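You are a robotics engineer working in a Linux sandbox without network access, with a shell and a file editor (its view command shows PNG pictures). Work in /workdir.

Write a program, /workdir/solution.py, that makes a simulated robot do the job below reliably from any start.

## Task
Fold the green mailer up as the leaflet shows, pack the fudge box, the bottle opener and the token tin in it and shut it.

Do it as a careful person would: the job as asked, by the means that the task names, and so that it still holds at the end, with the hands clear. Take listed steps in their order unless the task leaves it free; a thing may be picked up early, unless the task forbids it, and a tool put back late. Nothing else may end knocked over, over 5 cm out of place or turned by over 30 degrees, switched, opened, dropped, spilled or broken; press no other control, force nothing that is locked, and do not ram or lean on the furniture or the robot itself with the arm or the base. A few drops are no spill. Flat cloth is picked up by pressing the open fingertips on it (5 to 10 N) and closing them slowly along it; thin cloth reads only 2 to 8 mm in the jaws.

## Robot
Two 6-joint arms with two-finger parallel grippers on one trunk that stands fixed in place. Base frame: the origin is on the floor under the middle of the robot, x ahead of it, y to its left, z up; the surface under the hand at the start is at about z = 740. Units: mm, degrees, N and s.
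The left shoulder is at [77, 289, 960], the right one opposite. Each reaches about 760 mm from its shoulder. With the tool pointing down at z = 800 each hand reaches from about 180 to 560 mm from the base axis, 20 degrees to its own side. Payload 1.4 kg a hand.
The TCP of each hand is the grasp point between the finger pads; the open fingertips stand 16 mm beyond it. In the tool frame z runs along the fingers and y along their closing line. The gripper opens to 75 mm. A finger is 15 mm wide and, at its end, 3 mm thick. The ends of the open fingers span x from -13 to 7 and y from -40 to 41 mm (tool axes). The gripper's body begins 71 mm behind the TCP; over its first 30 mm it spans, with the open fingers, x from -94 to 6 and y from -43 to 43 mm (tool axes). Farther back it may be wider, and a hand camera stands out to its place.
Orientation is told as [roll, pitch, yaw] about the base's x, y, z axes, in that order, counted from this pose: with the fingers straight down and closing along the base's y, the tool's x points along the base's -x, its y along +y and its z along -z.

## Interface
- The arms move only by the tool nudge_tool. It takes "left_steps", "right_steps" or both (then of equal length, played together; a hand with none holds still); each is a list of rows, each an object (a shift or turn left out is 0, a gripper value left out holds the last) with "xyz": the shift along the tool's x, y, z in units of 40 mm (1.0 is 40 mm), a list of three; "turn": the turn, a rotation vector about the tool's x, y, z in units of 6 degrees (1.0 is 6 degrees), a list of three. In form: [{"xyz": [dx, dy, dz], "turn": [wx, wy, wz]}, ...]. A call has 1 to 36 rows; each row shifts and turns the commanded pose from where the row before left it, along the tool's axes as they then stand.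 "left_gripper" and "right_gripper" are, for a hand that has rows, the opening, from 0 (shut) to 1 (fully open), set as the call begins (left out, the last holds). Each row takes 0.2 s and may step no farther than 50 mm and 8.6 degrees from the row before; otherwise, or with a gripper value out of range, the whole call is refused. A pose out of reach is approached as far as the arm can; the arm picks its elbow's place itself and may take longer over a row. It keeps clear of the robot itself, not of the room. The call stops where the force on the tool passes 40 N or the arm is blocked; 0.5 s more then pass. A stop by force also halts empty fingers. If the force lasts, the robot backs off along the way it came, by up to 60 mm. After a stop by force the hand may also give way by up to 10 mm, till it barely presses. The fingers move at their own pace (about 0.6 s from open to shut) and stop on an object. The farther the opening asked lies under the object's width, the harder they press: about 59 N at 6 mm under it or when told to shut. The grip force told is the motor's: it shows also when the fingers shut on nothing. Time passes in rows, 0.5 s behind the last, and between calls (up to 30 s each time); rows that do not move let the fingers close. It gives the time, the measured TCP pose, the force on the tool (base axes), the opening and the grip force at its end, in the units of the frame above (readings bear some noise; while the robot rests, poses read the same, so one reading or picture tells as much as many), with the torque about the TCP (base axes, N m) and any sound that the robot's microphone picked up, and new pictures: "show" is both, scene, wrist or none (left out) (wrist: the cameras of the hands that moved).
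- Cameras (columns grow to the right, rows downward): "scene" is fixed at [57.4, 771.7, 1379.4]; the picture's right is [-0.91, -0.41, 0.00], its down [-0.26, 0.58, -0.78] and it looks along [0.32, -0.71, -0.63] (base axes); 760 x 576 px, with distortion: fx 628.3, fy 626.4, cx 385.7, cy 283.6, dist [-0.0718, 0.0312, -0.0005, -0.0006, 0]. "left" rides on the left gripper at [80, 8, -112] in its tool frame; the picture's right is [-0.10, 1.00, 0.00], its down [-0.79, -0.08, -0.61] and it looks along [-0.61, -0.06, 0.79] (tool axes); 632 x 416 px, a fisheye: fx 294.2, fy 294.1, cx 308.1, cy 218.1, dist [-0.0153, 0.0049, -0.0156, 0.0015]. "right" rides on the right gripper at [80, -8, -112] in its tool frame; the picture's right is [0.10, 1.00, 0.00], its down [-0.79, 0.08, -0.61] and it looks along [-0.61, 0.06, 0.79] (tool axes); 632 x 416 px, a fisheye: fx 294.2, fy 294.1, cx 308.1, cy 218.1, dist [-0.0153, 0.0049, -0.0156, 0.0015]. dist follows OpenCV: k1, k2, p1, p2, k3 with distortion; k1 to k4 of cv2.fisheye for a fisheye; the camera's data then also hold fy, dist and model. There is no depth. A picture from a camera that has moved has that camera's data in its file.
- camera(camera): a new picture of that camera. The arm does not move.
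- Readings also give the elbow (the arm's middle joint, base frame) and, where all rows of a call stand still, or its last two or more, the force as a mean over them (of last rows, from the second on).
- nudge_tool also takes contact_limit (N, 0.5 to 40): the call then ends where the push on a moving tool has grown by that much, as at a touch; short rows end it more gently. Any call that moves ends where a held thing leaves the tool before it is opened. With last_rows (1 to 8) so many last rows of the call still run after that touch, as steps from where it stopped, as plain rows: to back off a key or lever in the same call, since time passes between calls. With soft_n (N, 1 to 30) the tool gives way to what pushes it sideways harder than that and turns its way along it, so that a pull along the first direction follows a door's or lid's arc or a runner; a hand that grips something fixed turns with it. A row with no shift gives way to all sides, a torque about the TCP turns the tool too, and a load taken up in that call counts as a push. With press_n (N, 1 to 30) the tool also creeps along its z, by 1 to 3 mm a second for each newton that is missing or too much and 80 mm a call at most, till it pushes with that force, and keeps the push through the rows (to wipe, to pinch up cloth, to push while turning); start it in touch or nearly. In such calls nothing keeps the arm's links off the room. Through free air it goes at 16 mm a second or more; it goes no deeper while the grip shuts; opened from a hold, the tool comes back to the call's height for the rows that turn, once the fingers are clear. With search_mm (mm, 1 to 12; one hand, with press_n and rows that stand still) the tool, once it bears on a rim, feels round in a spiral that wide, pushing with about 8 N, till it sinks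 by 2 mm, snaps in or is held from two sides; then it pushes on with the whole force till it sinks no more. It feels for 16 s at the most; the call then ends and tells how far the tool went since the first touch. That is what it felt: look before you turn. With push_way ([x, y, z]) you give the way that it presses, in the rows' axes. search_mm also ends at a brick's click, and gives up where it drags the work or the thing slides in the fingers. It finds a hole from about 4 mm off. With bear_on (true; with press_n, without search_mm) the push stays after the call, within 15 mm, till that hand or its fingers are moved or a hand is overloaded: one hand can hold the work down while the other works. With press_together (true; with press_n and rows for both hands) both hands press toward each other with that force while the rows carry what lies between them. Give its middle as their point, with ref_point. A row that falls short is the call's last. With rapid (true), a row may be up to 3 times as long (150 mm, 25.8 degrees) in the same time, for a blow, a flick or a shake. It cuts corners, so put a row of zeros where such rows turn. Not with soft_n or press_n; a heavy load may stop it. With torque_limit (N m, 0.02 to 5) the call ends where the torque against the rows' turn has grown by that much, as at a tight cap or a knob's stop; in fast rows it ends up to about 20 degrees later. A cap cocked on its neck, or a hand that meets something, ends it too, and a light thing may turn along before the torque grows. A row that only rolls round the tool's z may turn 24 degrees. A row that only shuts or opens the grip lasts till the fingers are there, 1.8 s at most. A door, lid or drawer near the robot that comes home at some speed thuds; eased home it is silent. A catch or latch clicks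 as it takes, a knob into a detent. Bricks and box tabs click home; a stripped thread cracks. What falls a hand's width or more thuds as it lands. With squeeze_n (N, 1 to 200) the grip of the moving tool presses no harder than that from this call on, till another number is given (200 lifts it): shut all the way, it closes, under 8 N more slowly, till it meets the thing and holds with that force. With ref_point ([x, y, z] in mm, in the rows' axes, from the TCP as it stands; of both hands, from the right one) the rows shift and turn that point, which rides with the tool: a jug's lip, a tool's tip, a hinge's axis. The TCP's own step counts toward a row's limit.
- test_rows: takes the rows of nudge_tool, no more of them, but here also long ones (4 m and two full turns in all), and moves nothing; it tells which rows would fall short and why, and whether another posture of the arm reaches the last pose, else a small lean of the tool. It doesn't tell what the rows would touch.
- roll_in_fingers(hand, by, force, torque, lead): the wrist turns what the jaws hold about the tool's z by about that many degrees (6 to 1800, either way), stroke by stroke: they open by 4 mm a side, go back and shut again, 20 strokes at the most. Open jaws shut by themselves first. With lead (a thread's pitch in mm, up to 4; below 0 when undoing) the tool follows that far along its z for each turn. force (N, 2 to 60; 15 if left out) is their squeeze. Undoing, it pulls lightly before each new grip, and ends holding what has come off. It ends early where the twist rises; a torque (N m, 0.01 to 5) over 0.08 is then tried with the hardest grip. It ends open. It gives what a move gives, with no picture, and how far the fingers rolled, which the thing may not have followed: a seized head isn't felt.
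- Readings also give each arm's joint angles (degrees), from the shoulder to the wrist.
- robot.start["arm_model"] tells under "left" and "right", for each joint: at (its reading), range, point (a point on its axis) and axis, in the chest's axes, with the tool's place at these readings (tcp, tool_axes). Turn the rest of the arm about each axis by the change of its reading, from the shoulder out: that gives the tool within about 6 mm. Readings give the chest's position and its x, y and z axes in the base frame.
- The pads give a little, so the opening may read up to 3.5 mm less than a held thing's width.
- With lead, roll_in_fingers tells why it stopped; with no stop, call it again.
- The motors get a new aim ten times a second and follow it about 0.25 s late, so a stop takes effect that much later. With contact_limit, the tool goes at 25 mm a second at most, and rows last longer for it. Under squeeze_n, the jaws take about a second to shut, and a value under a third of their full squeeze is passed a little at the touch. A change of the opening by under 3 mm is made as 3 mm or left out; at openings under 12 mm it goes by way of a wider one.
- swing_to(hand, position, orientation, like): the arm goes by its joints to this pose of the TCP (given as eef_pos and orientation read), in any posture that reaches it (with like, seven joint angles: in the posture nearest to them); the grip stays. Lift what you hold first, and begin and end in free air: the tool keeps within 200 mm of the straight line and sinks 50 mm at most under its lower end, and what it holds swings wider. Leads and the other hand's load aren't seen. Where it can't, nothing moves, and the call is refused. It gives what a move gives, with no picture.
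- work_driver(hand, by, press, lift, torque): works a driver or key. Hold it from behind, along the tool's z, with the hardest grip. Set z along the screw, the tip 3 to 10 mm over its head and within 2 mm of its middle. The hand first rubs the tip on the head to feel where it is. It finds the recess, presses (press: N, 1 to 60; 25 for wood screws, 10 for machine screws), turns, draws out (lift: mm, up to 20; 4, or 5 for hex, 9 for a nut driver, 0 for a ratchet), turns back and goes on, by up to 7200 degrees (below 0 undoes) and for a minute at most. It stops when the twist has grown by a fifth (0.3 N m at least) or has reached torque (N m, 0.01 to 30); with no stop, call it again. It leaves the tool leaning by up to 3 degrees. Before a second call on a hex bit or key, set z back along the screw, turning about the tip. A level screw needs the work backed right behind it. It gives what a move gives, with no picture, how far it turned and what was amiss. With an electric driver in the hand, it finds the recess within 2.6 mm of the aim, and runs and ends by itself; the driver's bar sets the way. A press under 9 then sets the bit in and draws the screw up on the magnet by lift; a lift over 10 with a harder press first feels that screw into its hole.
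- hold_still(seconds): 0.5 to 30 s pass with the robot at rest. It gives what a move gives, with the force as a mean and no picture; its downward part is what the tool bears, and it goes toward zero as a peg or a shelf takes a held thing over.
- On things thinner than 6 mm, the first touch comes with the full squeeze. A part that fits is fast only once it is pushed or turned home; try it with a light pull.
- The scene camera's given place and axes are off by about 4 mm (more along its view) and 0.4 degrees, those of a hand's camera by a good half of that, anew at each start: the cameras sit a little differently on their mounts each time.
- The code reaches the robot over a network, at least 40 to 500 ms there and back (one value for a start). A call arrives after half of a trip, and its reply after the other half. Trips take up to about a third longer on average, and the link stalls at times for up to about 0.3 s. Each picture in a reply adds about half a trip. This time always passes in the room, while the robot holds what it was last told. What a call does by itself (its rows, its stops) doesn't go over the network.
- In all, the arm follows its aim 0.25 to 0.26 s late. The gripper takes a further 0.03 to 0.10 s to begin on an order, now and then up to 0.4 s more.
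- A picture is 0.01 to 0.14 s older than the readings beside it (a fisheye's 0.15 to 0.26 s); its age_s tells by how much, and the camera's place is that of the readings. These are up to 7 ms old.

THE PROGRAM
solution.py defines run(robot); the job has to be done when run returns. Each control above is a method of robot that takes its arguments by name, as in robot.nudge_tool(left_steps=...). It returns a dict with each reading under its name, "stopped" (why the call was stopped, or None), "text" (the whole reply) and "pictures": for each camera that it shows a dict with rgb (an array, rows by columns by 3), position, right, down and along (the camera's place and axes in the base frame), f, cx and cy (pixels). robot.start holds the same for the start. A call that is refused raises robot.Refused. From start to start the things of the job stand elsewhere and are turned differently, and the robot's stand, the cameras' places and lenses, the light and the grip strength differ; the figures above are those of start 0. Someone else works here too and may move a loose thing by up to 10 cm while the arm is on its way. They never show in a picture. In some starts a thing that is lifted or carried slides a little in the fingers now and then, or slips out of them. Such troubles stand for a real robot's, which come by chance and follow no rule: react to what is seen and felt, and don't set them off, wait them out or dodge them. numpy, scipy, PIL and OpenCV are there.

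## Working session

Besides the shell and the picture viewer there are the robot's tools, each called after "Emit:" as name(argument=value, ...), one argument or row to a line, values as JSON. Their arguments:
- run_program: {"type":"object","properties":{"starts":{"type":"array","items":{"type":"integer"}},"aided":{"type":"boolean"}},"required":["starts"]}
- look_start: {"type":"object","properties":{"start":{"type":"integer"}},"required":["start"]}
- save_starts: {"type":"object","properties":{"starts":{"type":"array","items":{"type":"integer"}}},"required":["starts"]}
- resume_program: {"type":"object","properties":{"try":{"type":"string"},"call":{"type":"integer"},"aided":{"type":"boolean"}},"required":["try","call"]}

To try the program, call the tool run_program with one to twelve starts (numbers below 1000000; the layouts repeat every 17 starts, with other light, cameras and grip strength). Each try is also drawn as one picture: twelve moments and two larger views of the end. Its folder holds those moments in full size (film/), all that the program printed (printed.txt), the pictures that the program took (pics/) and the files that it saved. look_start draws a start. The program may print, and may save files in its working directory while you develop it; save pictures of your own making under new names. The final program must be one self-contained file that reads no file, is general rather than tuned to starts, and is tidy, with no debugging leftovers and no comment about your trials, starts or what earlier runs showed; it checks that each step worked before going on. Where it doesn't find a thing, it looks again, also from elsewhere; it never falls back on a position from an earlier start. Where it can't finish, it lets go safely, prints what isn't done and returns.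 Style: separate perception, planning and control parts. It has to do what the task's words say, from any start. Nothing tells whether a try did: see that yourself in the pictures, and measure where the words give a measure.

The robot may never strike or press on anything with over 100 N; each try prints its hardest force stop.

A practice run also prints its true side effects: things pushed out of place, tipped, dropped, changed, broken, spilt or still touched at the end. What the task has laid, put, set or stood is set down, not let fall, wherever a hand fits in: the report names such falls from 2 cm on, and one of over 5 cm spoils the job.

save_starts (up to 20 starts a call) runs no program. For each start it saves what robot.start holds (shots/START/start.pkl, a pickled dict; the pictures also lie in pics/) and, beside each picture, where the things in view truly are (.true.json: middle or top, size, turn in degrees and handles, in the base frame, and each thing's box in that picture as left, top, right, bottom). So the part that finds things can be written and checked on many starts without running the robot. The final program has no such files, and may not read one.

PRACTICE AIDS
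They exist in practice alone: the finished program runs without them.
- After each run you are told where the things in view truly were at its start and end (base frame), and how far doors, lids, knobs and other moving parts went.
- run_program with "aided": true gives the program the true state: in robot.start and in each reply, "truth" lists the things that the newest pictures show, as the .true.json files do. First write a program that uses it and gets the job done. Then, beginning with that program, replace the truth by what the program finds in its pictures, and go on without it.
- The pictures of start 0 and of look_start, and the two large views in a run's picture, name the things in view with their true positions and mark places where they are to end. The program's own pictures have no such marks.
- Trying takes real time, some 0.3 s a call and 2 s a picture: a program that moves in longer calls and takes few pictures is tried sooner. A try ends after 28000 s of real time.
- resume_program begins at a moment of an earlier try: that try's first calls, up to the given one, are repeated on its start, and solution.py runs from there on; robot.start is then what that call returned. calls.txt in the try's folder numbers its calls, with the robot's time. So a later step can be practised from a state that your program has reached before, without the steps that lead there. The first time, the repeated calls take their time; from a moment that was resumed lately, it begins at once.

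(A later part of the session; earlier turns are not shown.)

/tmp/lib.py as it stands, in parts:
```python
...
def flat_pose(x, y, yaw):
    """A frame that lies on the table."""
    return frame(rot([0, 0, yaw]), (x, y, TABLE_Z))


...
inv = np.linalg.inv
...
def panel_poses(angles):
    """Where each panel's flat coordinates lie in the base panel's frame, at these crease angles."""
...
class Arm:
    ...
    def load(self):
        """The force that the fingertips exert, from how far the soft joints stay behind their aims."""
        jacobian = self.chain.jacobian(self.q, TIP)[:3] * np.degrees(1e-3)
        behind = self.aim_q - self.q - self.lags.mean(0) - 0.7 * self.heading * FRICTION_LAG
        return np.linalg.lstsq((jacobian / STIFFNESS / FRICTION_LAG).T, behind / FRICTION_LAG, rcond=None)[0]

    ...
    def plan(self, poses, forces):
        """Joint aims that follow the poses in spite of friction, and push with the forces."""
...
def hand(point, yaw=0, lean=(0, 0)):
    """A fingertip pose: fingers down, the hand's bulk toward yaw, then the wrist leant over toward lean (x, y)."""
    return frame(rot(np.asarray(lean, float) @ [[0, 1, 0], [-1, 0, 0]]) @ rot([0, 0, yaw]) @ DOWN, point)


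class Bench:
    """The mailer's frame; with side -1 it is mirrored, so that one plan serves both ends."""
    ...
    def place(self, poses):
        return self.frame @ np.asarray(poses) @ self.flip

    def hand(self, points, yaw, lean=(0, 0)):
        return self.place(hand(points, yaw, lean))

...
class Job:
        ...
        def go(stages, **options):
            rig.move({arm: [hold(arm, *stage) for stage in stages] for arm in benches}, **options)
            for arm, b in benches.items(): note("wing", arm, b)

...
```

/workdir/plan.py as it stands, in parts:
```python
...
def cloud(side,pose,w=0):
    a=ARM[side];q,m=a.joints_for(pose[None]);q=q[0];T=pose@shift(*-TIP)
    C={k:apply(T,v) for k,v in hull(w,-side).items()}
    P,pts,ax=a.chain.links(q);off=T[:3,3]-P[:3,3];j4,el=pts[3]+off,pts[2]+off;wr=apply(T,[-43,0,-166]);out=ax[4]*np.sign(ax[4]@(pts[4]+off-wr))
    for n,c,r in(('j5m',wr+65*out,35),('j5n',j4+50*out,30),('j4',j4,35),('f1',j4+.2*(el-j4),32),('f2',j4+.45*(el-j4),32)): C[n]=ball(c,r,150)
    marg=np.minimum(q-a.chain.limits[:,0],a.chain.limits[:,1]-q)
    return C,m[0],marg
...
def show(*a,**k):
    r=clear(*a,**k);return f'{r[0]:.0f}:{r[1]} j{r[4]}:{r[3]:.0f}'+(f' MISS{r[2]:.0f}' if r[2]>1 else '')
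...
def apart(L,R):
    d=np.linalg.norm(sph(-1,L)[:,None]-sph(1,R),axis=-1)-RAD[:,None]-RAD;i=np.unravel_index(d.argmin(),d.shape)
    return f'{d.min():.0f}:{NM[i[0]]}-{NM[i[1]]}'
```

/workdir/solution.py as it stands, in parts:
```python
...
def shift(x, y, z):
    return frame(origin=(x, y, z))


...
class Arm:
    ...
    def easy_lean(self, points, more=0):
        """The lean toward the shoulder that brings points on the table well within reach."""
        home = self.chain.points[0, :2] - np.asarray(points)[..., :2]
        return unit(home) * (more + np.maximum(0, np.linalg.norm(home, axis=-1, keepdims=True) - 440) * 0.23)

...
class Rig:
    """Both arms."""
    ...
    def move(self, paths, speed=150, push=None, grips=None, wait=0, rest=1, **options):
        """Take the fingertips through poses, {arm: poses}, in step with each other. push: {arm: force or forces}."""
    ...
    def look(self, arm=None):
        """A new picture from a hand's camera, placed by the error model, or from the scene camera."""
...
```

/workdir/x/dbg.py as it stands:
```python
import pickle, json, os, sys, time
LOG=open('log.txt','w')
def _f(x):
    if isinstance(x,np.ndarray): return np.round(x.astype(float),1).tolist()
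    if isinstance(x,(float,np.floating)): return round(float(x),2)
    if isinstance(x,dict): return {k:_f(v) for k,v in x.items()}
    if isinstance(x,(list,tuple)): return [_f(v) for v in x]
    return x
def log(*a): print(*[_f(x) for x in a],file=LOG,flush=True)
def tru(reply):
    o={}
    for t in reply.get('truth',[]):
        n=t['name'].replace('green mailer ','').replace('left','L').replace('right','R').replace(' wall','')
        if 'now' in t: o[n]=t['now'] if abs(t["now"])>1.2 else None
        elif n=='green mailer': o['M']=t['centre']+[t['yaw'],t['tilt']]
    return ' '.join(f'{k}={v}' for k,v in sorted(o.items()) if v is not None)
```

```bash
cd /workdir && ls runs/039_start16 runs/039_start16/film; ./lg 39 | head -80; ls shots/0 shots/0/pics; cat shots/0/pics/*scene*.true.json | head -120
```

```text
runs/039_start16:
calls.txt
film
film.png
fold_wings.pkl
log.txt
printed.txt
solution.py
tuck_in.pkl

runs/039_start16/film:
00_464s.png
01_464s.png
02_489s.png
03_489s.png
04_516s.png
05_516s.png
06_546s.png
07_546s.png
08_576s.png
09_576s.png
10_583s.png
11_583s.png
== fold_wings 532 | 
538.7 wing [120.1 72.3 138.5] lag [1.9 -2.2 -3.2] load [-0.3 0.1 -0.3] w 64.7 F [2 2] | L back ear=89.5 L outer=89.6 L top=91.3 M=[397 -4 741 -91 0] R back ear=89.5 R inner=86 R outer=89.6 R top=93.4 lid=-10.3 tuck flap=18.3
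538.7 wing [121.1 72.6 137.7] lag [0.9 -2.5 -2.4] load [-0.2 -0.4 -0.4] w 64.7 F [2 2] | 
543 wing [111.9 41.6 139.9] lag [-2.4 -0.7 -1.5] load [-2.4 3 -3.5] w 2 F [7 5] | L inner=88.2 L wing=52.1 M=[397 1 742 -93 0] R wing=45.6 lid=-6.8 tuck flap=_
543 wing [106.2 38.3 142.3] lag [3.3 2.6 -3.9] load [-0.3 1.3 -2.4] w 2 F [7 5] | 
545.9 wing [84.4 30.8 139.2] lag [-0.5 -0.4 -1] load [-0.3 0.3 0.8] w 2 F [6 7] | L wing=93.9 M=[400 -5 741 -90 0] R wing=95.1 lid=-5 tuck flap=-4.3 R outer=_
545.9 wing [84.4 34.1 141.6] lag [-0.4 -3.8 -3.4] load [0 -1 -0.3] w 2 F [6 7] | 
548.2 wing [80.9 0.7 121.3] lag [2.4 1.2 -2.5] load [-0.4 1.4 0.7] w 2 F [5 2] | L front ear=89.5 M=[400 -7 742 -90 0] R front ear=89.5 R wing=97.6 R outer=89.6 lid=19.2 L back ear=_ R back ear=_ tuck flap=_
548.2 wing [84.9 3.9 124.5] lag [-1.5 -2 -5.7] load [-0.8 1.2 -1.5] w 2 F [5 2] | 
550.3 wing [82.6 -11.1 99.7] lag [0.8 -1 -1.6] load [-0.1 -0.8 1.5] w 2 F [4 5] | L back ear=89.5 L wing=95 M=[402 -4 741 -90 0] lid=_
550.3 wing [82.3 -8.7 104] lag [1 -3.3 -5.9] load [0.6 -0.8 -3.3] w 2 F [4 5] | 
== tuck_in 550.3 | 
554.8 let go [-164 -28 147.5] lag [-1 -2 2.5] load [-6.3 -8.9 8.8] w 20.1 F [5 5] | L wing=87 R back ear=89.5 front=89.4 lid=37.7 tuck flap=-4.9 L outer=_ L inner=_ L front ear=_ L back ear=_
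559.4 on lid [-45.1 20.7 130.3] lag [0.1 -11.8 -0.5] load [-1 -3 -1.3] w 0 F [8 5] | 
563.7 let go [-45.1 15.4 127.7] lag [0.2 -6.5 2.1] load [-1.5 -2.4 0.4] w 0 F [5 6] | L back ear=89.5 L front ear=89.5 L inner=88.3 L wing=53.4 L outer=89.6 M=[376 12 742 -81 0] R wing=56 back=91.2 lid=20.1 tuck flap=4.1 R inner=_ R front ear=_ R outer=_ R bac
565.1 lid down [-51.4 -8.6 102.7] lag [6.4 2.3 11.6] load [1.1 0.6 -1.8] w 0 F [6 5] | M=[358 13 744 -76 9]
576 pinned [132.2 -13.8 9.9] lag [-37.2 18.8 56.1] load [0.2 -0.9 -1.8] w 0 F [6 1] | R back ear=89.5 R front ear=89.5 R inner=86.4 R outer=89.6 R wing=_ L front ear=_ L inner=_ L outer=_
580.4 above tuck [5.6 -21.6 219.7] lag [-0.6 0.2 1.3] load [1.2 1.4 0.5] w 0 F [5 2] | M=[359 13 741 -76 0] R wing=56 front=89.5 L top=_ L back ear=_
582.7 tuck 48 22 [3 -68 150.6] lag [2 8.5 11.3] load [-0.5 -1 2.7] w 0 F [5 2] | L top=91.1 M=[184 -7 505 -103 4] lid=15.3 tuck flap=6.6 front=_
TROUBLE fell | 
shots/0:
pics
start.pkl

shots/0/pics:
000_left.json
000_left.png
000_left.true.json
000_right.json
000_right.png
000_right.true.json
000_scene.json
000_scene.png
000_scene.true.json
{"time_s": 0.0, "things": [{"name": "green mailer", "centre": [362.0, 49.0, 741.0], "size": [196.0, 118.0, 3.0], "yaw": 65.0, "tilt": 0, "foot_top_z": [740.0, 743.0], "box": [325, 245, 465, 330]}, {"name": "fudge box", "centre": [244.0, 335.0, 748.0], "size": [100.0, 48.0, 17.0], "yaw": -111.0, "tilt": 0, "foot_top_z": [740.0, 757.0], "box": [348, 401, 433, 477]}, {"name": "green mailer inside", "top": [359.0, 50.0, 743.0], "size": [152.0, 91.0], "yaw": 65.0}, {"name": "bottle opener", "centre": [499.0, -297.0, 748.0], "size": [114.0, 34.0, 17.0], "yaw": -38.0, "tilt": 0, "foot_top_z": [740.0, 757.0], "box": [401, 161, 420, 185]}, {"name": "token tin", "centre":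 [206.0, -227.0, 748.0], "size": [53.0, 53.0, 17.0], "yaw": -25.0, "tilt": 0, "foot_top_z": [740.0, 757.0], "box": [518, 209, 523, 227]}, {"name": "green mailer left front ear", "centre": [391.0, -99.0, 741.0], "handles": [[379.0, -116.0, 741.0]], "moves": "turns", "axis": [-0.9, 0.43, 0.0], "pivot": [404.0, -76.0, 741.0], "now": -0.0, "shut_open": [90.0, 0.0], "box": [392, 223, 434, 245]}, {"name": "green mailer left inner wall", "centre": [277.0, -131.0, 741.0], "handles": [[267.0, -152.0, 741.0]], "moves": "turns", "axis": [-0.9, 0.43, 0.0], "pivot": [290.0, -103.0, 741.0], "now": 0.0, "shut_open": [90.0, 0.0], "box": [446, 219, 514, 261]}, {"name": "green mailer left wall top", "centre": [292.0, -100.0, 741.0], "moves": "turns", "axis": [-0.9, 0.43, 0.0], "pivot": [293.0, -97.0, 741.0], "now": 0.0, "shut_open": [90.0, 0.0], "box": [443, 231, 492, 262]}, {"name": "green mailer left outer wall", "centre": [307.0, -69.0, 741.0], "moves": "turns", "axis": [-0.9, 0.43, 0.0], "pivot": [320.0, -40.0, 741.0], "now": -0.0, "shut_open": [90.0, 0.0], "box": [416, 231, 492, 278]}, {"name": "green mailer back wall", "centre": [281.0, 88.0, 741.0], "moves": "turns", "axis": [0.43, 0.9, 0.0], "pivot": [309.0, 74.0, 741.0], "now": -0.0, "shut_open": [90.0, 0.0], "box": [374, 278, 492, 353]}, {"name": "green mailer right back ear", "centre": [334.0, 196.0, 741.0], "handles": [[346.0, 213.0, 741.0]], "moves": "turns", "axis": [0.9, -0.43, 0.0], "pivot": [321.0, 174.0, 741.0], "now": 0.0, "shut_open": [90.0, 0.0], "box": [348, 329, 400, 364]}, {"name": "green mailer right outer wall", "centre": [418.0, 166.0, 741.0], "moves": "turns", "axis": [0.9, -0.43, 0.0], "pivot": [405.0, 138.0, 741.0], "now": -0.0, "shut_open": [90.0, 0.0], "box": [291, 290, 372, 350]}, {"name": "green mailer lid",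 "centre": [200.0, 126.0, 741.0], "moves": "turns", "axis": [0.43, 0.9, 0.0], "pivot": [252.0, 101.0, 741.0], "now": -0.0, "shut_open": [90.0, 0.0], "box": [406, 299, 503, 397]}, {"name": "green mailer right lid wing", "centre": [247.0, 226.0, 741.0], "handles": [[246.0, 251.0, 741.0]], "moves": "turns", "axis": [0.9, -0.43, 0.0], "pivot": [239.0, 204.0, 741.0], "now": 0.0, "shut_open": [90.0, 0.0], "box": [398, 349, 460, 406]}, {"name": "green mailer right wall top", "centre": [433.0, 198.0, 741.0], "moves": "turns", "axis": [0.9, -0.43, 0.0], "pivot": [432.0, 194.0, 741.0], "now": 0.0, "shut_open": [90.0, 0.0], "box": [289, 308, 337, 350]}, {"name": "green mailer front wall", "centre": [444.0, 10.0, 741.0], "moves": "turns", "axis": [-0.43, -0.9, 0.0], "pivot": [416.0, 23.0, 741.0], "now": 0.0, "shut_open": [90.0, 0.0], "box": [303, 229, 415, 290]}]}
```

```bash
cd /workdir && python3 mont.py 2 0.9 runs/039_start16/film/04_516s.png runs/039_start16/film/06_546s.png runs/039_start16/film/07_546s.png runs/039_start16/film/08_576s.png; cat hull.py; cat mont.py
```

```text
import numpy as np
def box(x,y,z,st=7):
    g=np.stack(np.meshgrid(*[np.linspace(a,b,max(2,int((b-a)/st)+1)) for a,b in(x,y,z)],indexing='ij'),-1)
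    m=np.ones(g.shape[:3],bool);m[1:-1,1:-1,1:-1]=False;return g[m]
def ball(c,r,n=60):
    i=np.arange(n)+.5;p=np.arccos(1-2*i/n);t=np.pi*(1+5**.5)*i
    return np.array(c)+r*np.c_[np.cos(t)*np.sin(p),np.sin(t)*np.sin(p),np.cos(p)]
def hull(w,side=1):
    """points in the tool frame, names"""
    P={}
    f=[]
    for z in np.arange(16,-72,-5.):
        x0=np.interp(-z,[-16,10,35,55,71],[-13,-27,-52,-88,-90]);t=np.interp(-z,[-16,44,71],[3,22,22])
        for s in(-1,1):
            for x in np.linspace(x0,7,max(2,int((7-x0)/7))):
                f+=[[x,s*w/2,z],[x,s*min(w/2+t,max(43,w/2+3)),z]]
    f=np.array(f);P['tip']=f[f[:,2]>-15];P['finger']=f[f[:,2]<=-15]
    P['body']=box((-94,6),(-43,43),(-101,-71))
    P['motor']=np.array([[-43+33*np.cos(a),33*np.sin(a),z] for a in np.arange(0,6.28,.25) for z in np.arange(-101,-200,-8)])
    P['cam']=np.vstack([ball((88,8*side,-120),24),box((-10,80),(-6,6),(-135,-120))])
    return P
import sys,cv2,numpy as np
def mont(files,cols,scale=1,out='/workdir/pics/a.png',labels=None):
    ims=[]
    for i,f in enumerate(files):
        im=cv2.imread(f) if isinstance(f,str) else f.copy()
        im=cv2.resize(im,None,fx=scale,fy=scale,interpolation=cv2.INTER_CUBIC if scale>1 else cv2.INTER_AREA)
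        t=labels[i] if labels else (f.split('/')[-1][:-4] if isinstance(f,str) else '')
        cv2.putText(im,t,(4,16),0,.55,(0,255,255),1);ims.append(im)
    h=max(i.shape[0] for i in ims);w=max(i.shape[1] for i in ims)
    ims=[np.pad(i,((0,h-i.shape[0]),(0,w-i.shape[1]),(0,0))) for i in ims]
    while len(ims)%cols: ims.append(ims[0]*0)
    cv2.imwrite(out,np.vstack([np.hstack(ims[i:i+cols]) for i in range(0,len(ims),cols)]))
if __name__=='__main__': mont(sys.argv[3:],int(sys.argv[1]),float(sys.argv[2]))
```

View /workdir/pics/a.png

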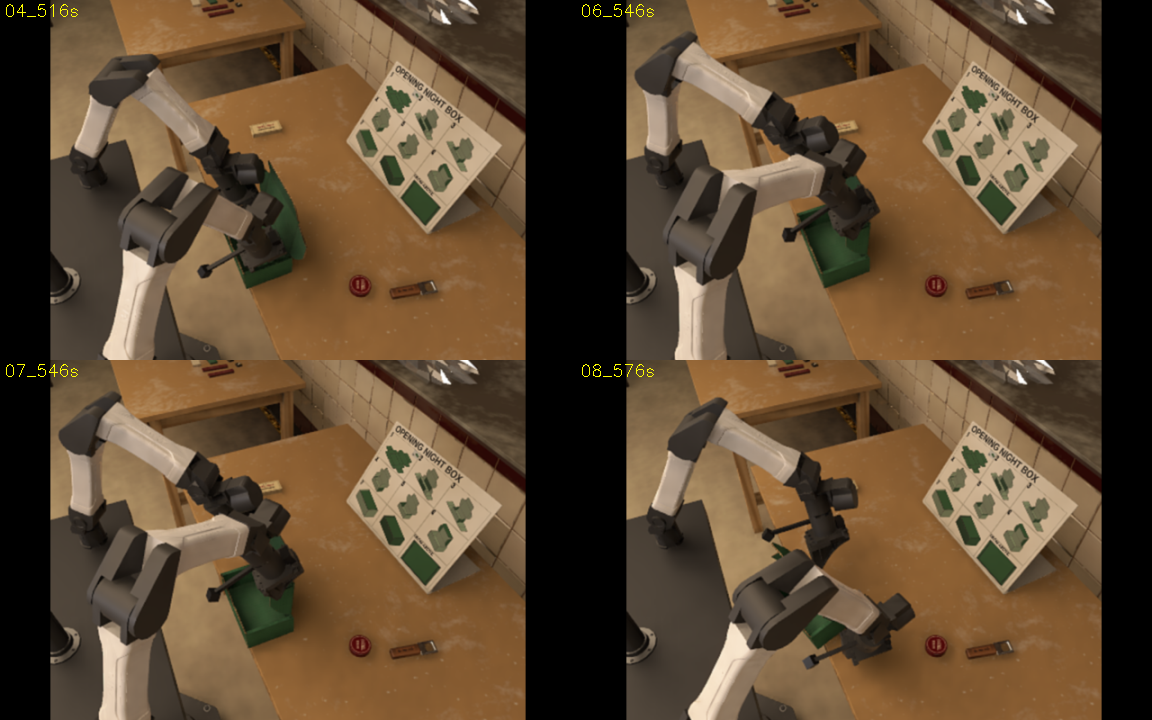

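```bash
cd /workdir
./mk 38 fold_wings fold_wings nodry; cat > /tmp/p1.py <<'E'
exec(open('/workdir/plan.py').read())
wing=('wing',1)
for bx in (380,400,430):
  box=flat_pose(bx,0,-90)
  for lean in (30,38):
    print('box',bx,'lean',lean)
    for lid,a in ((-7,0),(40,0),(60,0),(70,0),(78,0),(85,0),(13,0),(13,50),(13,95),(30,95),(40,95),(45,95)):
        on=inv(panel_poses({'back':90})[wing])@hand([122,59,136],180,(lean,0))
        P={s:Bench(box,s).place(panel_poses({'back':89,'lid':lid,wing:a})[wing]@on) for s in(-1,1)}
        ang={'back':89,'lid':lid,('wing',1):a,('wing',-1):a}
        C,_,_=cloud(1,P[1]);zz=min((c[:,2].min()-740,k) for k,c in C.items())
        print('  ',lid,a,show(1,P[1],box,ang,names=('lid','tuck')),'|',show(-1,P[-1],box,ang,names=('lid','tuck')),'|',apart(P[-1],P[1]),'low',round(zz[0]),zz[1])
E
python3 /tmp/p1.py
```

```text
resume 038_start16 call 256 t 532.0 532.0 fold_wings.pkl
box 380 lean 30
   -7 0 10:finger-tuck j4:23 | 10:finger-tuck j4:23 | 167:bodyC-bodyC low 131 tip
   40 0 10:finger-tuck j3:27 | 10:finger-tuck j3:27 | 166:bodyC-bodyC low 115 tip
   60 0 10:finger-tuck j3:8 | 10:finger-tuck j3:8 | 166:bodyC-bodyC low 97 tip
   70 0 -3:motor-stand j4:2 MISS86 | -3:motor-stand j4:2 MISS86 | 202:bodyC-bodyC low 76 body
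   78 0 -22:motor-stand j3:2 MISS210 | -22:motor-stand j3:2 MISS210 | 277:j5m-j5m low 55 body
   85 0 -22:motor-stand j3:2 MISS325 | -22:motor-stand j3:2 MISS326 | 311:fore2-fore2 low 37 body
   13 0 10:finger-tuck j6:50 | 10:finger-tuck j6:50 | 167:bodyC-bodyC low 130 tip
   13 50 10:finger-tuck j3:45 | 10:finger-tuck j3:45 | 136:bodyB-bodyB low 124 tip
   13 95 0:finger-tuck j3:53 | 0:finger-tuck j3:53 | 14:j5m-j5m low 122 tip
   30 95 0:finger-tuck j3:33 | 0:finger-tuck j3:33 | 17:j5m-j5m low 81 cam
   40 95 0:finger-tuck j3:25 | 0:finger-tuck j3:25 | 26:j5m-j5m low 41 cam
   45 95 0:finger-tuck j3:22 | 0:finger-tuck j3:22 | 34:j5m-j5m low 21 cam
box 380 lean 38
   -7 0 24:finger-tuck j4:27 | 24:finger-tuck j4:27 | 201:bodyC-bodyC low 131 tip
   40 0 24:finger-tuck j3:25 | 24:finger-tuck j3:25 | 201:bodyC-bodyC low 115 tip
   60 0 24:finger-tuck j3:6 | 24:finger-tuck j3:6 | 201:bodyC-bodyC low 96 tip
   70 0 -1:motor-stand j3:2 MISS120 | -1:motor-stand j3:2 MISS120 | 239:bodyC-bodyC low 73 body
   78 0 -22:motor-stand j3:2 MISS246 | -22:motor-stand j3:2 MISS246 | 300:bodyC-bodyC low 53 body
   85 0 -22:motor-stand j3:2 MISS397 | -22:motor-stand j3:2 MISS395 | 352:fore2-fore2 low 36 body
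   13 0 24:finger-tuck j6:48 | 24:finger-tuck j6:48 | 201:bodyC-bodyC low 130 tip
   13 50 23:finger-tuck j3:36 | 23:finger-tuck j3:36 | 155:bodyB-bodyB low 123 tip
   13 95 11:finger-tuck j3:45 | 11:finger-tuck j3:45 | 11:j5m-j5m low 122 tip
   30 95 7:cam-stand j3:28 | 6:cam-stand j3:28 | 20:j5m-j5m low 59 cam
   40 95 11:finger-tuck j3:21 | 11:finger-tuck j3:21 | 37:j5m-j5m low 19 cam
   45 95 -7:motor-stand j4:4 | -7:motor-stand j4:4 | 52:j5m-j5m low 0 cam
box 400 lean 30
   -7 0 10:finger-tuck j4:19 | 10:finger-tuck j4:19 | 167:bodyC-bodyC low 131 tip
   40 0 10:finger-tuck j3:31 | 10:finger-tuck j3:31 | 166:bodyC-bodyC low 115 tip
   60 0 10:finger-tuck j3:12 | 10:finger-tuck j3:12 | 166:bodyC-bodyC low 97 tip
   70 0 9:motor-stand j4:2 MISS60 | 8:motor-stand j4:2 MISS61 | 185:bodyC-bodyC low 76 body
   78 0 -13:motor-stand j3:2 MISS199 | -13:motor-stand j3:2 MISS199 | 273:bodyC-bodyC low 55 body
   85 0 -18:motor-stand j3:2 MISS300 | -18:motor-stand j3:2 MISS301 | 319:j5m-j5m low 37 body
   13 0 10:finger-tuck j6:49 | 10:finger-tuck j6:49 | 167:bodyC-bodyC low 130 tip
   13 50 10:finger-tuck j3:49 | 10:finger-tuck j3:49 | 136:bodyB-bodyB low 124 tip
   13 95 0:finger-tuck j3:56 | 0:finger-tuck j3:56 | 18:j5m-j5m low 122 tip
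   30 95 0:finger-tuck j3:36 | 0:finger-tuck j3:36 | 22:j5m-j5m low 81 cam
   40 95 0:finger-tuck j3:27 | 0:finger-tuck j3:27 | 32:j5m-j5m low 41 cam
   45 95 0:finger-tuck j3:24 | 0:finger-tuck j3:24 | 40:j5m-j5m low 21 cam
box 400 lean 38
   -7 0 24:finger-tuck j4:23 | 24:finger-tuck j4:23 | 201:bodyC-bodyC low 131 tip
   40 0 24:finger-tuck j3:29 | 24:finger-tuck j3:29 | 201:bodyC-bodyC low 115 tip
   60 0 24:finger-tuck j3:10 | 24:finger-tuck j3:10 | 201:bodyC-bodyC low 96 tip
   70 0 14:motor-stand j4:2 MISS95 | 14:motor-stand j4:2 MISS95 | 230:bodyC-bodyC low 73 body
   78 0 -5:motor-stand j3:2 MISS223 | -5:motor-stand j3:2 MISS224 | 291:bodyC-bodyC low 53 body
   85 0 -10:motor-stand j3:2 MISS336 | -10:motor-stand j3:2 MISS337 | 358:bodyC-bodyC low 36 body
   13 0 24:finger-tuck j6:47 | 24:finger-tuck j6:47 | 201:bodyC-bodyC low 130 tip
   13 50 23:finger-tuck j3:40 | 23:finger-tuck j3:40 | 155:bodyB-bodyB low 123 tip
   13 95 11:finger-tuck j3:48 | 11:finger-tuck j3:48 | 15:j5m-j5m low 122 tip
   30 95 11:finger-tuck j3:30 | 11:finger-tuck j3:30 | 26:j5m-j5m low 59 cam
   40 95 11:finger-tuck j4:22 | 11:finger-tuck j4:22 | 43:j5m-j5m low 19 cam
   45 95 -1:motor-stand j4:4 | -1:motor-stand j4:4 | 52:bodyB-bodyB low 0 cam
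box 430 lean 30
   -7 0 10:finger-tuck j4:12 | 10:finger-tuck j4:12 | 167:bodyC-bodyC low 131 tip
   40 0 10:finger-tuck j3:38 | 10:finger-tuck j3:38 | 166:bodyC-bodyC low 115 tip
   60 0 10:finger-tuck j3:18 | 10:finger-tuck j3:18 | 166:bodyC-bodyC low 97 tip
   70 0 10:finger-tuck j4:2 MISS25 | 10:finger-tuck j4:2 MISS26 | 172:bodyC-bodyC low 76 body
   78 0 10:finger-tuck j4:2 MISS160 | 10:finger-tuck j4:2 MISS161 | 239:bodyC-bodyC low 55 body
   85 0 10:finger-tuck j3:2 MISS274 | 10:finger-tuck j3:2 MISS274 | 322:bodyC-bodyC low 37 body
   13 0 10:finger-tuck j6:48 | 10:finger-tuck j6:48 | 167:bodyC-bodyC low 130 tip
   13 50 10:finger-tuck j3:56 | 10:finger-tuck j3:56 | 136:bodyB-bodyB low 124 tip
   13 95 0:finger-tuck j3:62 | 0:finger-tuck j3:61 | 24:j5m-j5m low 122 tip
   30 95 0:finger-tuck j3:40 | 0:finger-tuck j3:40 | 29:j5m-j5m low 81 cam
   40 95 0:finger-tuck j3:31 | 0:finger-tuck j3:31 | 39:j5m-j5m low 41 cam
   45 95 0:finger-tuck j4:28 | 0:finger-tuck j4:28 | 47:j5m-j5m low 21 cam
box 430 lean 38
   -7 0 24:finger-tuck j4:17 | 24:finger-tuck j4:17 | 201:bodyC-bodyC low 131 tip
   40 0 24:finger-tuck j3:36 | 24:finger-tuck j3:36 | 201:bodyC-bodyC low 115 tip
   60 0 24:finger-tuck j3:17 | 24:finger-tuck j3:17 | 201:bodyC-bodyC low 96 tip
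   70 0 24:finger-tuck j4:2 MISS48 | 24:finger-tuck j4:2 MISS48 | 210:bodyC-bodyC low 73 body
   78 0 24:finger-tuck j4:2 MISS191 | 24:finger-tuck j4:2 MISS192 | 276:bodyC-bodyC low 53 body
   85 0 20:motor-stand j3:2 MISS291 | 20:motor-stand j3:2 MISS291 | 327:bodyC-bodyC low 36 body
   13 0 24:finger-tuck j6:45 | 24:finger-tuck j6:45 | 201:bodyC-bodyC low 130 tip
   13 50 23:finger-tuck j3:46 | 23:finger-tuck j3:46 | 155:bodyB-bodyB low 123 tip
   13 95 11:finger-tuck j3:54 | 11:finger-tuck j3:53 | 21:j5m-j5m low 122 tip
   30 95 11:finger-tuck j3:35 | 11:finger-tuck j3:35 | 33:j5m-j5m low 59 cam
   40 95 11:finger-tuck j4:22 | 11:finger-tuck j4:22 | 49:j5m-j5m low 19 cam
   45 95 -0:cam-table j4:5 | -0:cam-table j4:5 | 52:bodyB-bodyB low 0 cam
```

```bash
cd /workdir && cat > /tmp/p2.py <<'E'
import json,glob,numpy as np,pickle
for s in range(17):
    T={}
    for f in glob.glob(f'shots/{s}/pics/*.true.json'):
        for t in json.load(open(f))['things']:
            if 'centre' in t and 'moves' not in t: T[t['name']]=t
    c=json.load(open(f'shots/{s}/pics/000_scene.json'))
    o=f'{s:2d} '
    for n,b in(('green mailer',(60,0)),('fudge box',(60,300)),('bottle opener',(60,-300)),('token tin',(60,-300))):
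        t=T.pop(n,None)
        if t is None: o+=n[:6]+' ---- ';continue
        d=np.array(t['centre'][:2])-b;rad=np.degrees(np.arctan2(d[1],d[0]))
        o+=f"{n[:3]} {t['centre'][0]:.0f},{t['centre'][1]:.0f},{t['yaw']:.0f}"+(f" r{np.linalg.norm(d):.0f} rel{(t['yaw']-rad+90)%180-90:.0f}" if n[0]!='g' else '')+' | '
    print(o,np.round(c['position']).astype(int).tolist(),list(T))
E
python3 /tmp/p2.py; cat top.py; cat runs/039_start16/printed.txt | tail -20
```

```text
 0 gre 362,49,65 | fud 244,335,-111 r187 rel58 | bot 499,-297,-38 r439 rel-38 | tok 206,-227,-25 r163 rel-52 |  [57, 772, 1379] []
 1 gre 428,87,-89 | fud 593,320,-144 r533 rel34 | bot 352,-376,141 r302 rel-24 | tok 316,-199,134 r275 rel-68 |  [-18, 709, 1892] []
 2 gre 480,88,176 | fud 513,330,-172 r454 rel4 | bot 519,-334,176 r460 rel0 | tok 366,-216,48 r317 rel33 |  [-116, 1257, 1771] []
 3 gre 362,-13,-122 | fud 423,450,77 r393 rel55 | bot 504,-336,-177 r445 rel8 | tok 307,-312,-152 r247 rel31 |  [-132, 1408, 1823] []
 4 gre 391,-108,26 | fud 374,326,-40 r315 rel-45 | bot 487,-338,-63 r429 rel-58 | tok 236,-382,33 r194 rel58 |  [80, -61, 1814] []
 5 gre 438,137,-97 | fud 392,455,-19 r366 rel-44 | bot 437,-274,-105 r378 rel71 | tok 622,-96,67 r598 rel47 |  [-129, 1402, 1788] []
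 6 gre 432,162,-70 | fud 340,460,-114 r322 rel36 | bot 330,-302,149 r270 rel-31 | tok 610,-87,-169 r590 rel-10 |  [75, 636, 1613] []
 7 gre 503,-48,42 | fud 526,233,-97 r471 rel-89 | bot 704,-279,90 r644 rel88 | tok 425,-353,-107 r369 rel81 |  [240, 615, 1485] []
 8 gre 345,14,34 | fud 379,346,-140 r322 rel32 | bot 462,-395,-26 r413 rel-13 | tok 408,-217,-125 r358 rel42 |  [154, 574, 1559] []
 9 gre 465,-42,-127 | fud 629,309,-124 r569 rel55 | bot 508,-359,39 r452 rel47 | tok 377,-327,-23 r318 rel-18 |  [325, 659, 1525] []
10 gre 324,-12,-110 | fud 531,264,11 r472 rel15 | bot 663,-306,-46 r603 rel-45 | tok 442,-341,-125 r384 rel61 |  [175, 613, 1451] []
11 gre 427,99,-111 | fud 590,409,-154 r541 rel14 | bot 382,-332,-71 r324 rel-65 | tok 284,-234,-24 r234 rel-40 |  [239, 233, 1832] []
12 gre 320,-74,-67 | fud 413,294,-107 r353 rel74 | bot 252,-273,-6 r194 rel-14 | tok 302,-360,-76 r249 rel-62 |  [-218, 1106, 2004] []
13 gre 353,192,-72 | fud 340,485,43 r336 rel10 | bot 323,-199,148 r282 rel-53 | tok 607,9,-68 r628 rel83 |  [134, 1198, 1555] []
14 gre 497,50,108 | fud 325,502,54 r333 rel17 | bot 376,-274,-70 r317 rel-75 | tok 330,-409,-48 r291 rel-26 |  [-288, -1266, 1867] []
15 gre 299,82,-84 | fud 444,465,-110 r418 rel47 | bot 511,-310,-37 r451 rel-36 | tok 380,-174,-165 r344 rel-6 |  [-1, 820, 1374] []
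16 gre 448,8,-94 | fud 599,433,173 r555 rel-21 | bot 699,-274,-14 r640 rel-16 | tok 587,-212,62 r534 rel53 |  [228, -614, 1663] []
import pickle,json
exec(open('/tmp/lib.py').read())
ims=[]
for s in range(17):
    st=pickle.load(open(f'shots/{s}/start.pkl','rb'));v=View(st['pictures']['scene'])
    X,Y=np.meshgrid(np.arange(1100,0,-4.),np.arange(700,-700,-4.),indexing='ij')
    uv,ok=v.project(np.stack([X,Y,X*0+740],-1));im=(v.sample(uv)*ok[...,None]).astype('uint8').copy()
    for x in(200,400,600,800): cv2.line(im,(0,(1100-x)//4),(8,(1100-x)//4),(255,255,0),1)
    P=flat_pose(380,0,-90)
    for *_,o in PANELS.values():
        p=apply(P,np.c_[o,np.zeros(len(o))]);cv2.polylines(im,[np.c_[(700-p[:,1])/4,(1100-p[:,0])/4].astype('int32')],True,(0,255,255),1)
    cv2.putText(im,str(s),(12,20),0,.6,(255,255,255),2);ims.append(im)
ims+=[ims[0]*0]*3
cv2.imwrite('pics/a.png',np.vstack([np.hstack(ims[i:i+5]) for i in range(0,20,5)])[...,::-1])
trouble fell
```

```bash
cd /workdir && python3 top.py && cat > x/s1.py <<'E'
def run(robot):
    rig=Rig(robot);T={t['name']:t for t in robot.start['truth']};t0=time.time();log('wall',time.time())
    S=[]
    def shot(arm=None):
        v=rig.look(arm);S.append(dict(arm=arm and arm.name,pic=rig.seen['pictures'][arm.name if arm else 'scene'],pose=v.pose,q={a.name:a.q for a in rig.arms},truth=rig.seen.get('truth')))
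        T.update({t['name']:t for t in rig.seen.get('truth',[])})
    sg={rig.left:1,rig.right:-1}
    rig.move({a:hand([300,s*380,950],s*10) for a,s in sg.items()},speed=220,rest=2)
    shot();[shot(a) for a in sg]
    rig.move({a:hand([330,s*400,950],-s*85) for a,s in sg.items()},speed=250,rest=2)
    [shot(a) for a in sg]
    for n,a in(('fudge box',rig.left),('bottle opener',rig.right),('token tin',rig.right)):
        c=np.array(T[n]['centre']);d=c[:2]-a.chain.points[0,:2];r=np.linalg.norm(d);yaw=np.degrees(np.arctan2(d[1],d[0]))
        p=np.r_[c[:2]-d/r*max(0,r-520)*.5,830]
        if c[0]<330: yaw=-80*sg[a]
        try:
            rig.move({a:[shift(0,0,60)@hand(p,yaw,a.easy_lean(p,5)),hand(p,yaw,a.easy_lean(p,5))]},speed=220,rest=2);shot(a)
            rig.move({a:shift(0,0,60)@a.goal},speed=220)
        except Trouble as e: log(e)
    pickle.dump(S,open('views.pkl','wb'));log('wall',time.time(),rig.reply['t'])
E
cat src/[a-f]_*.py x/dbg.py x/s1.py > solution.py; python3 -c "import ast;ast.parse(open('solution.py').read())"
```

```text
(no output)
```

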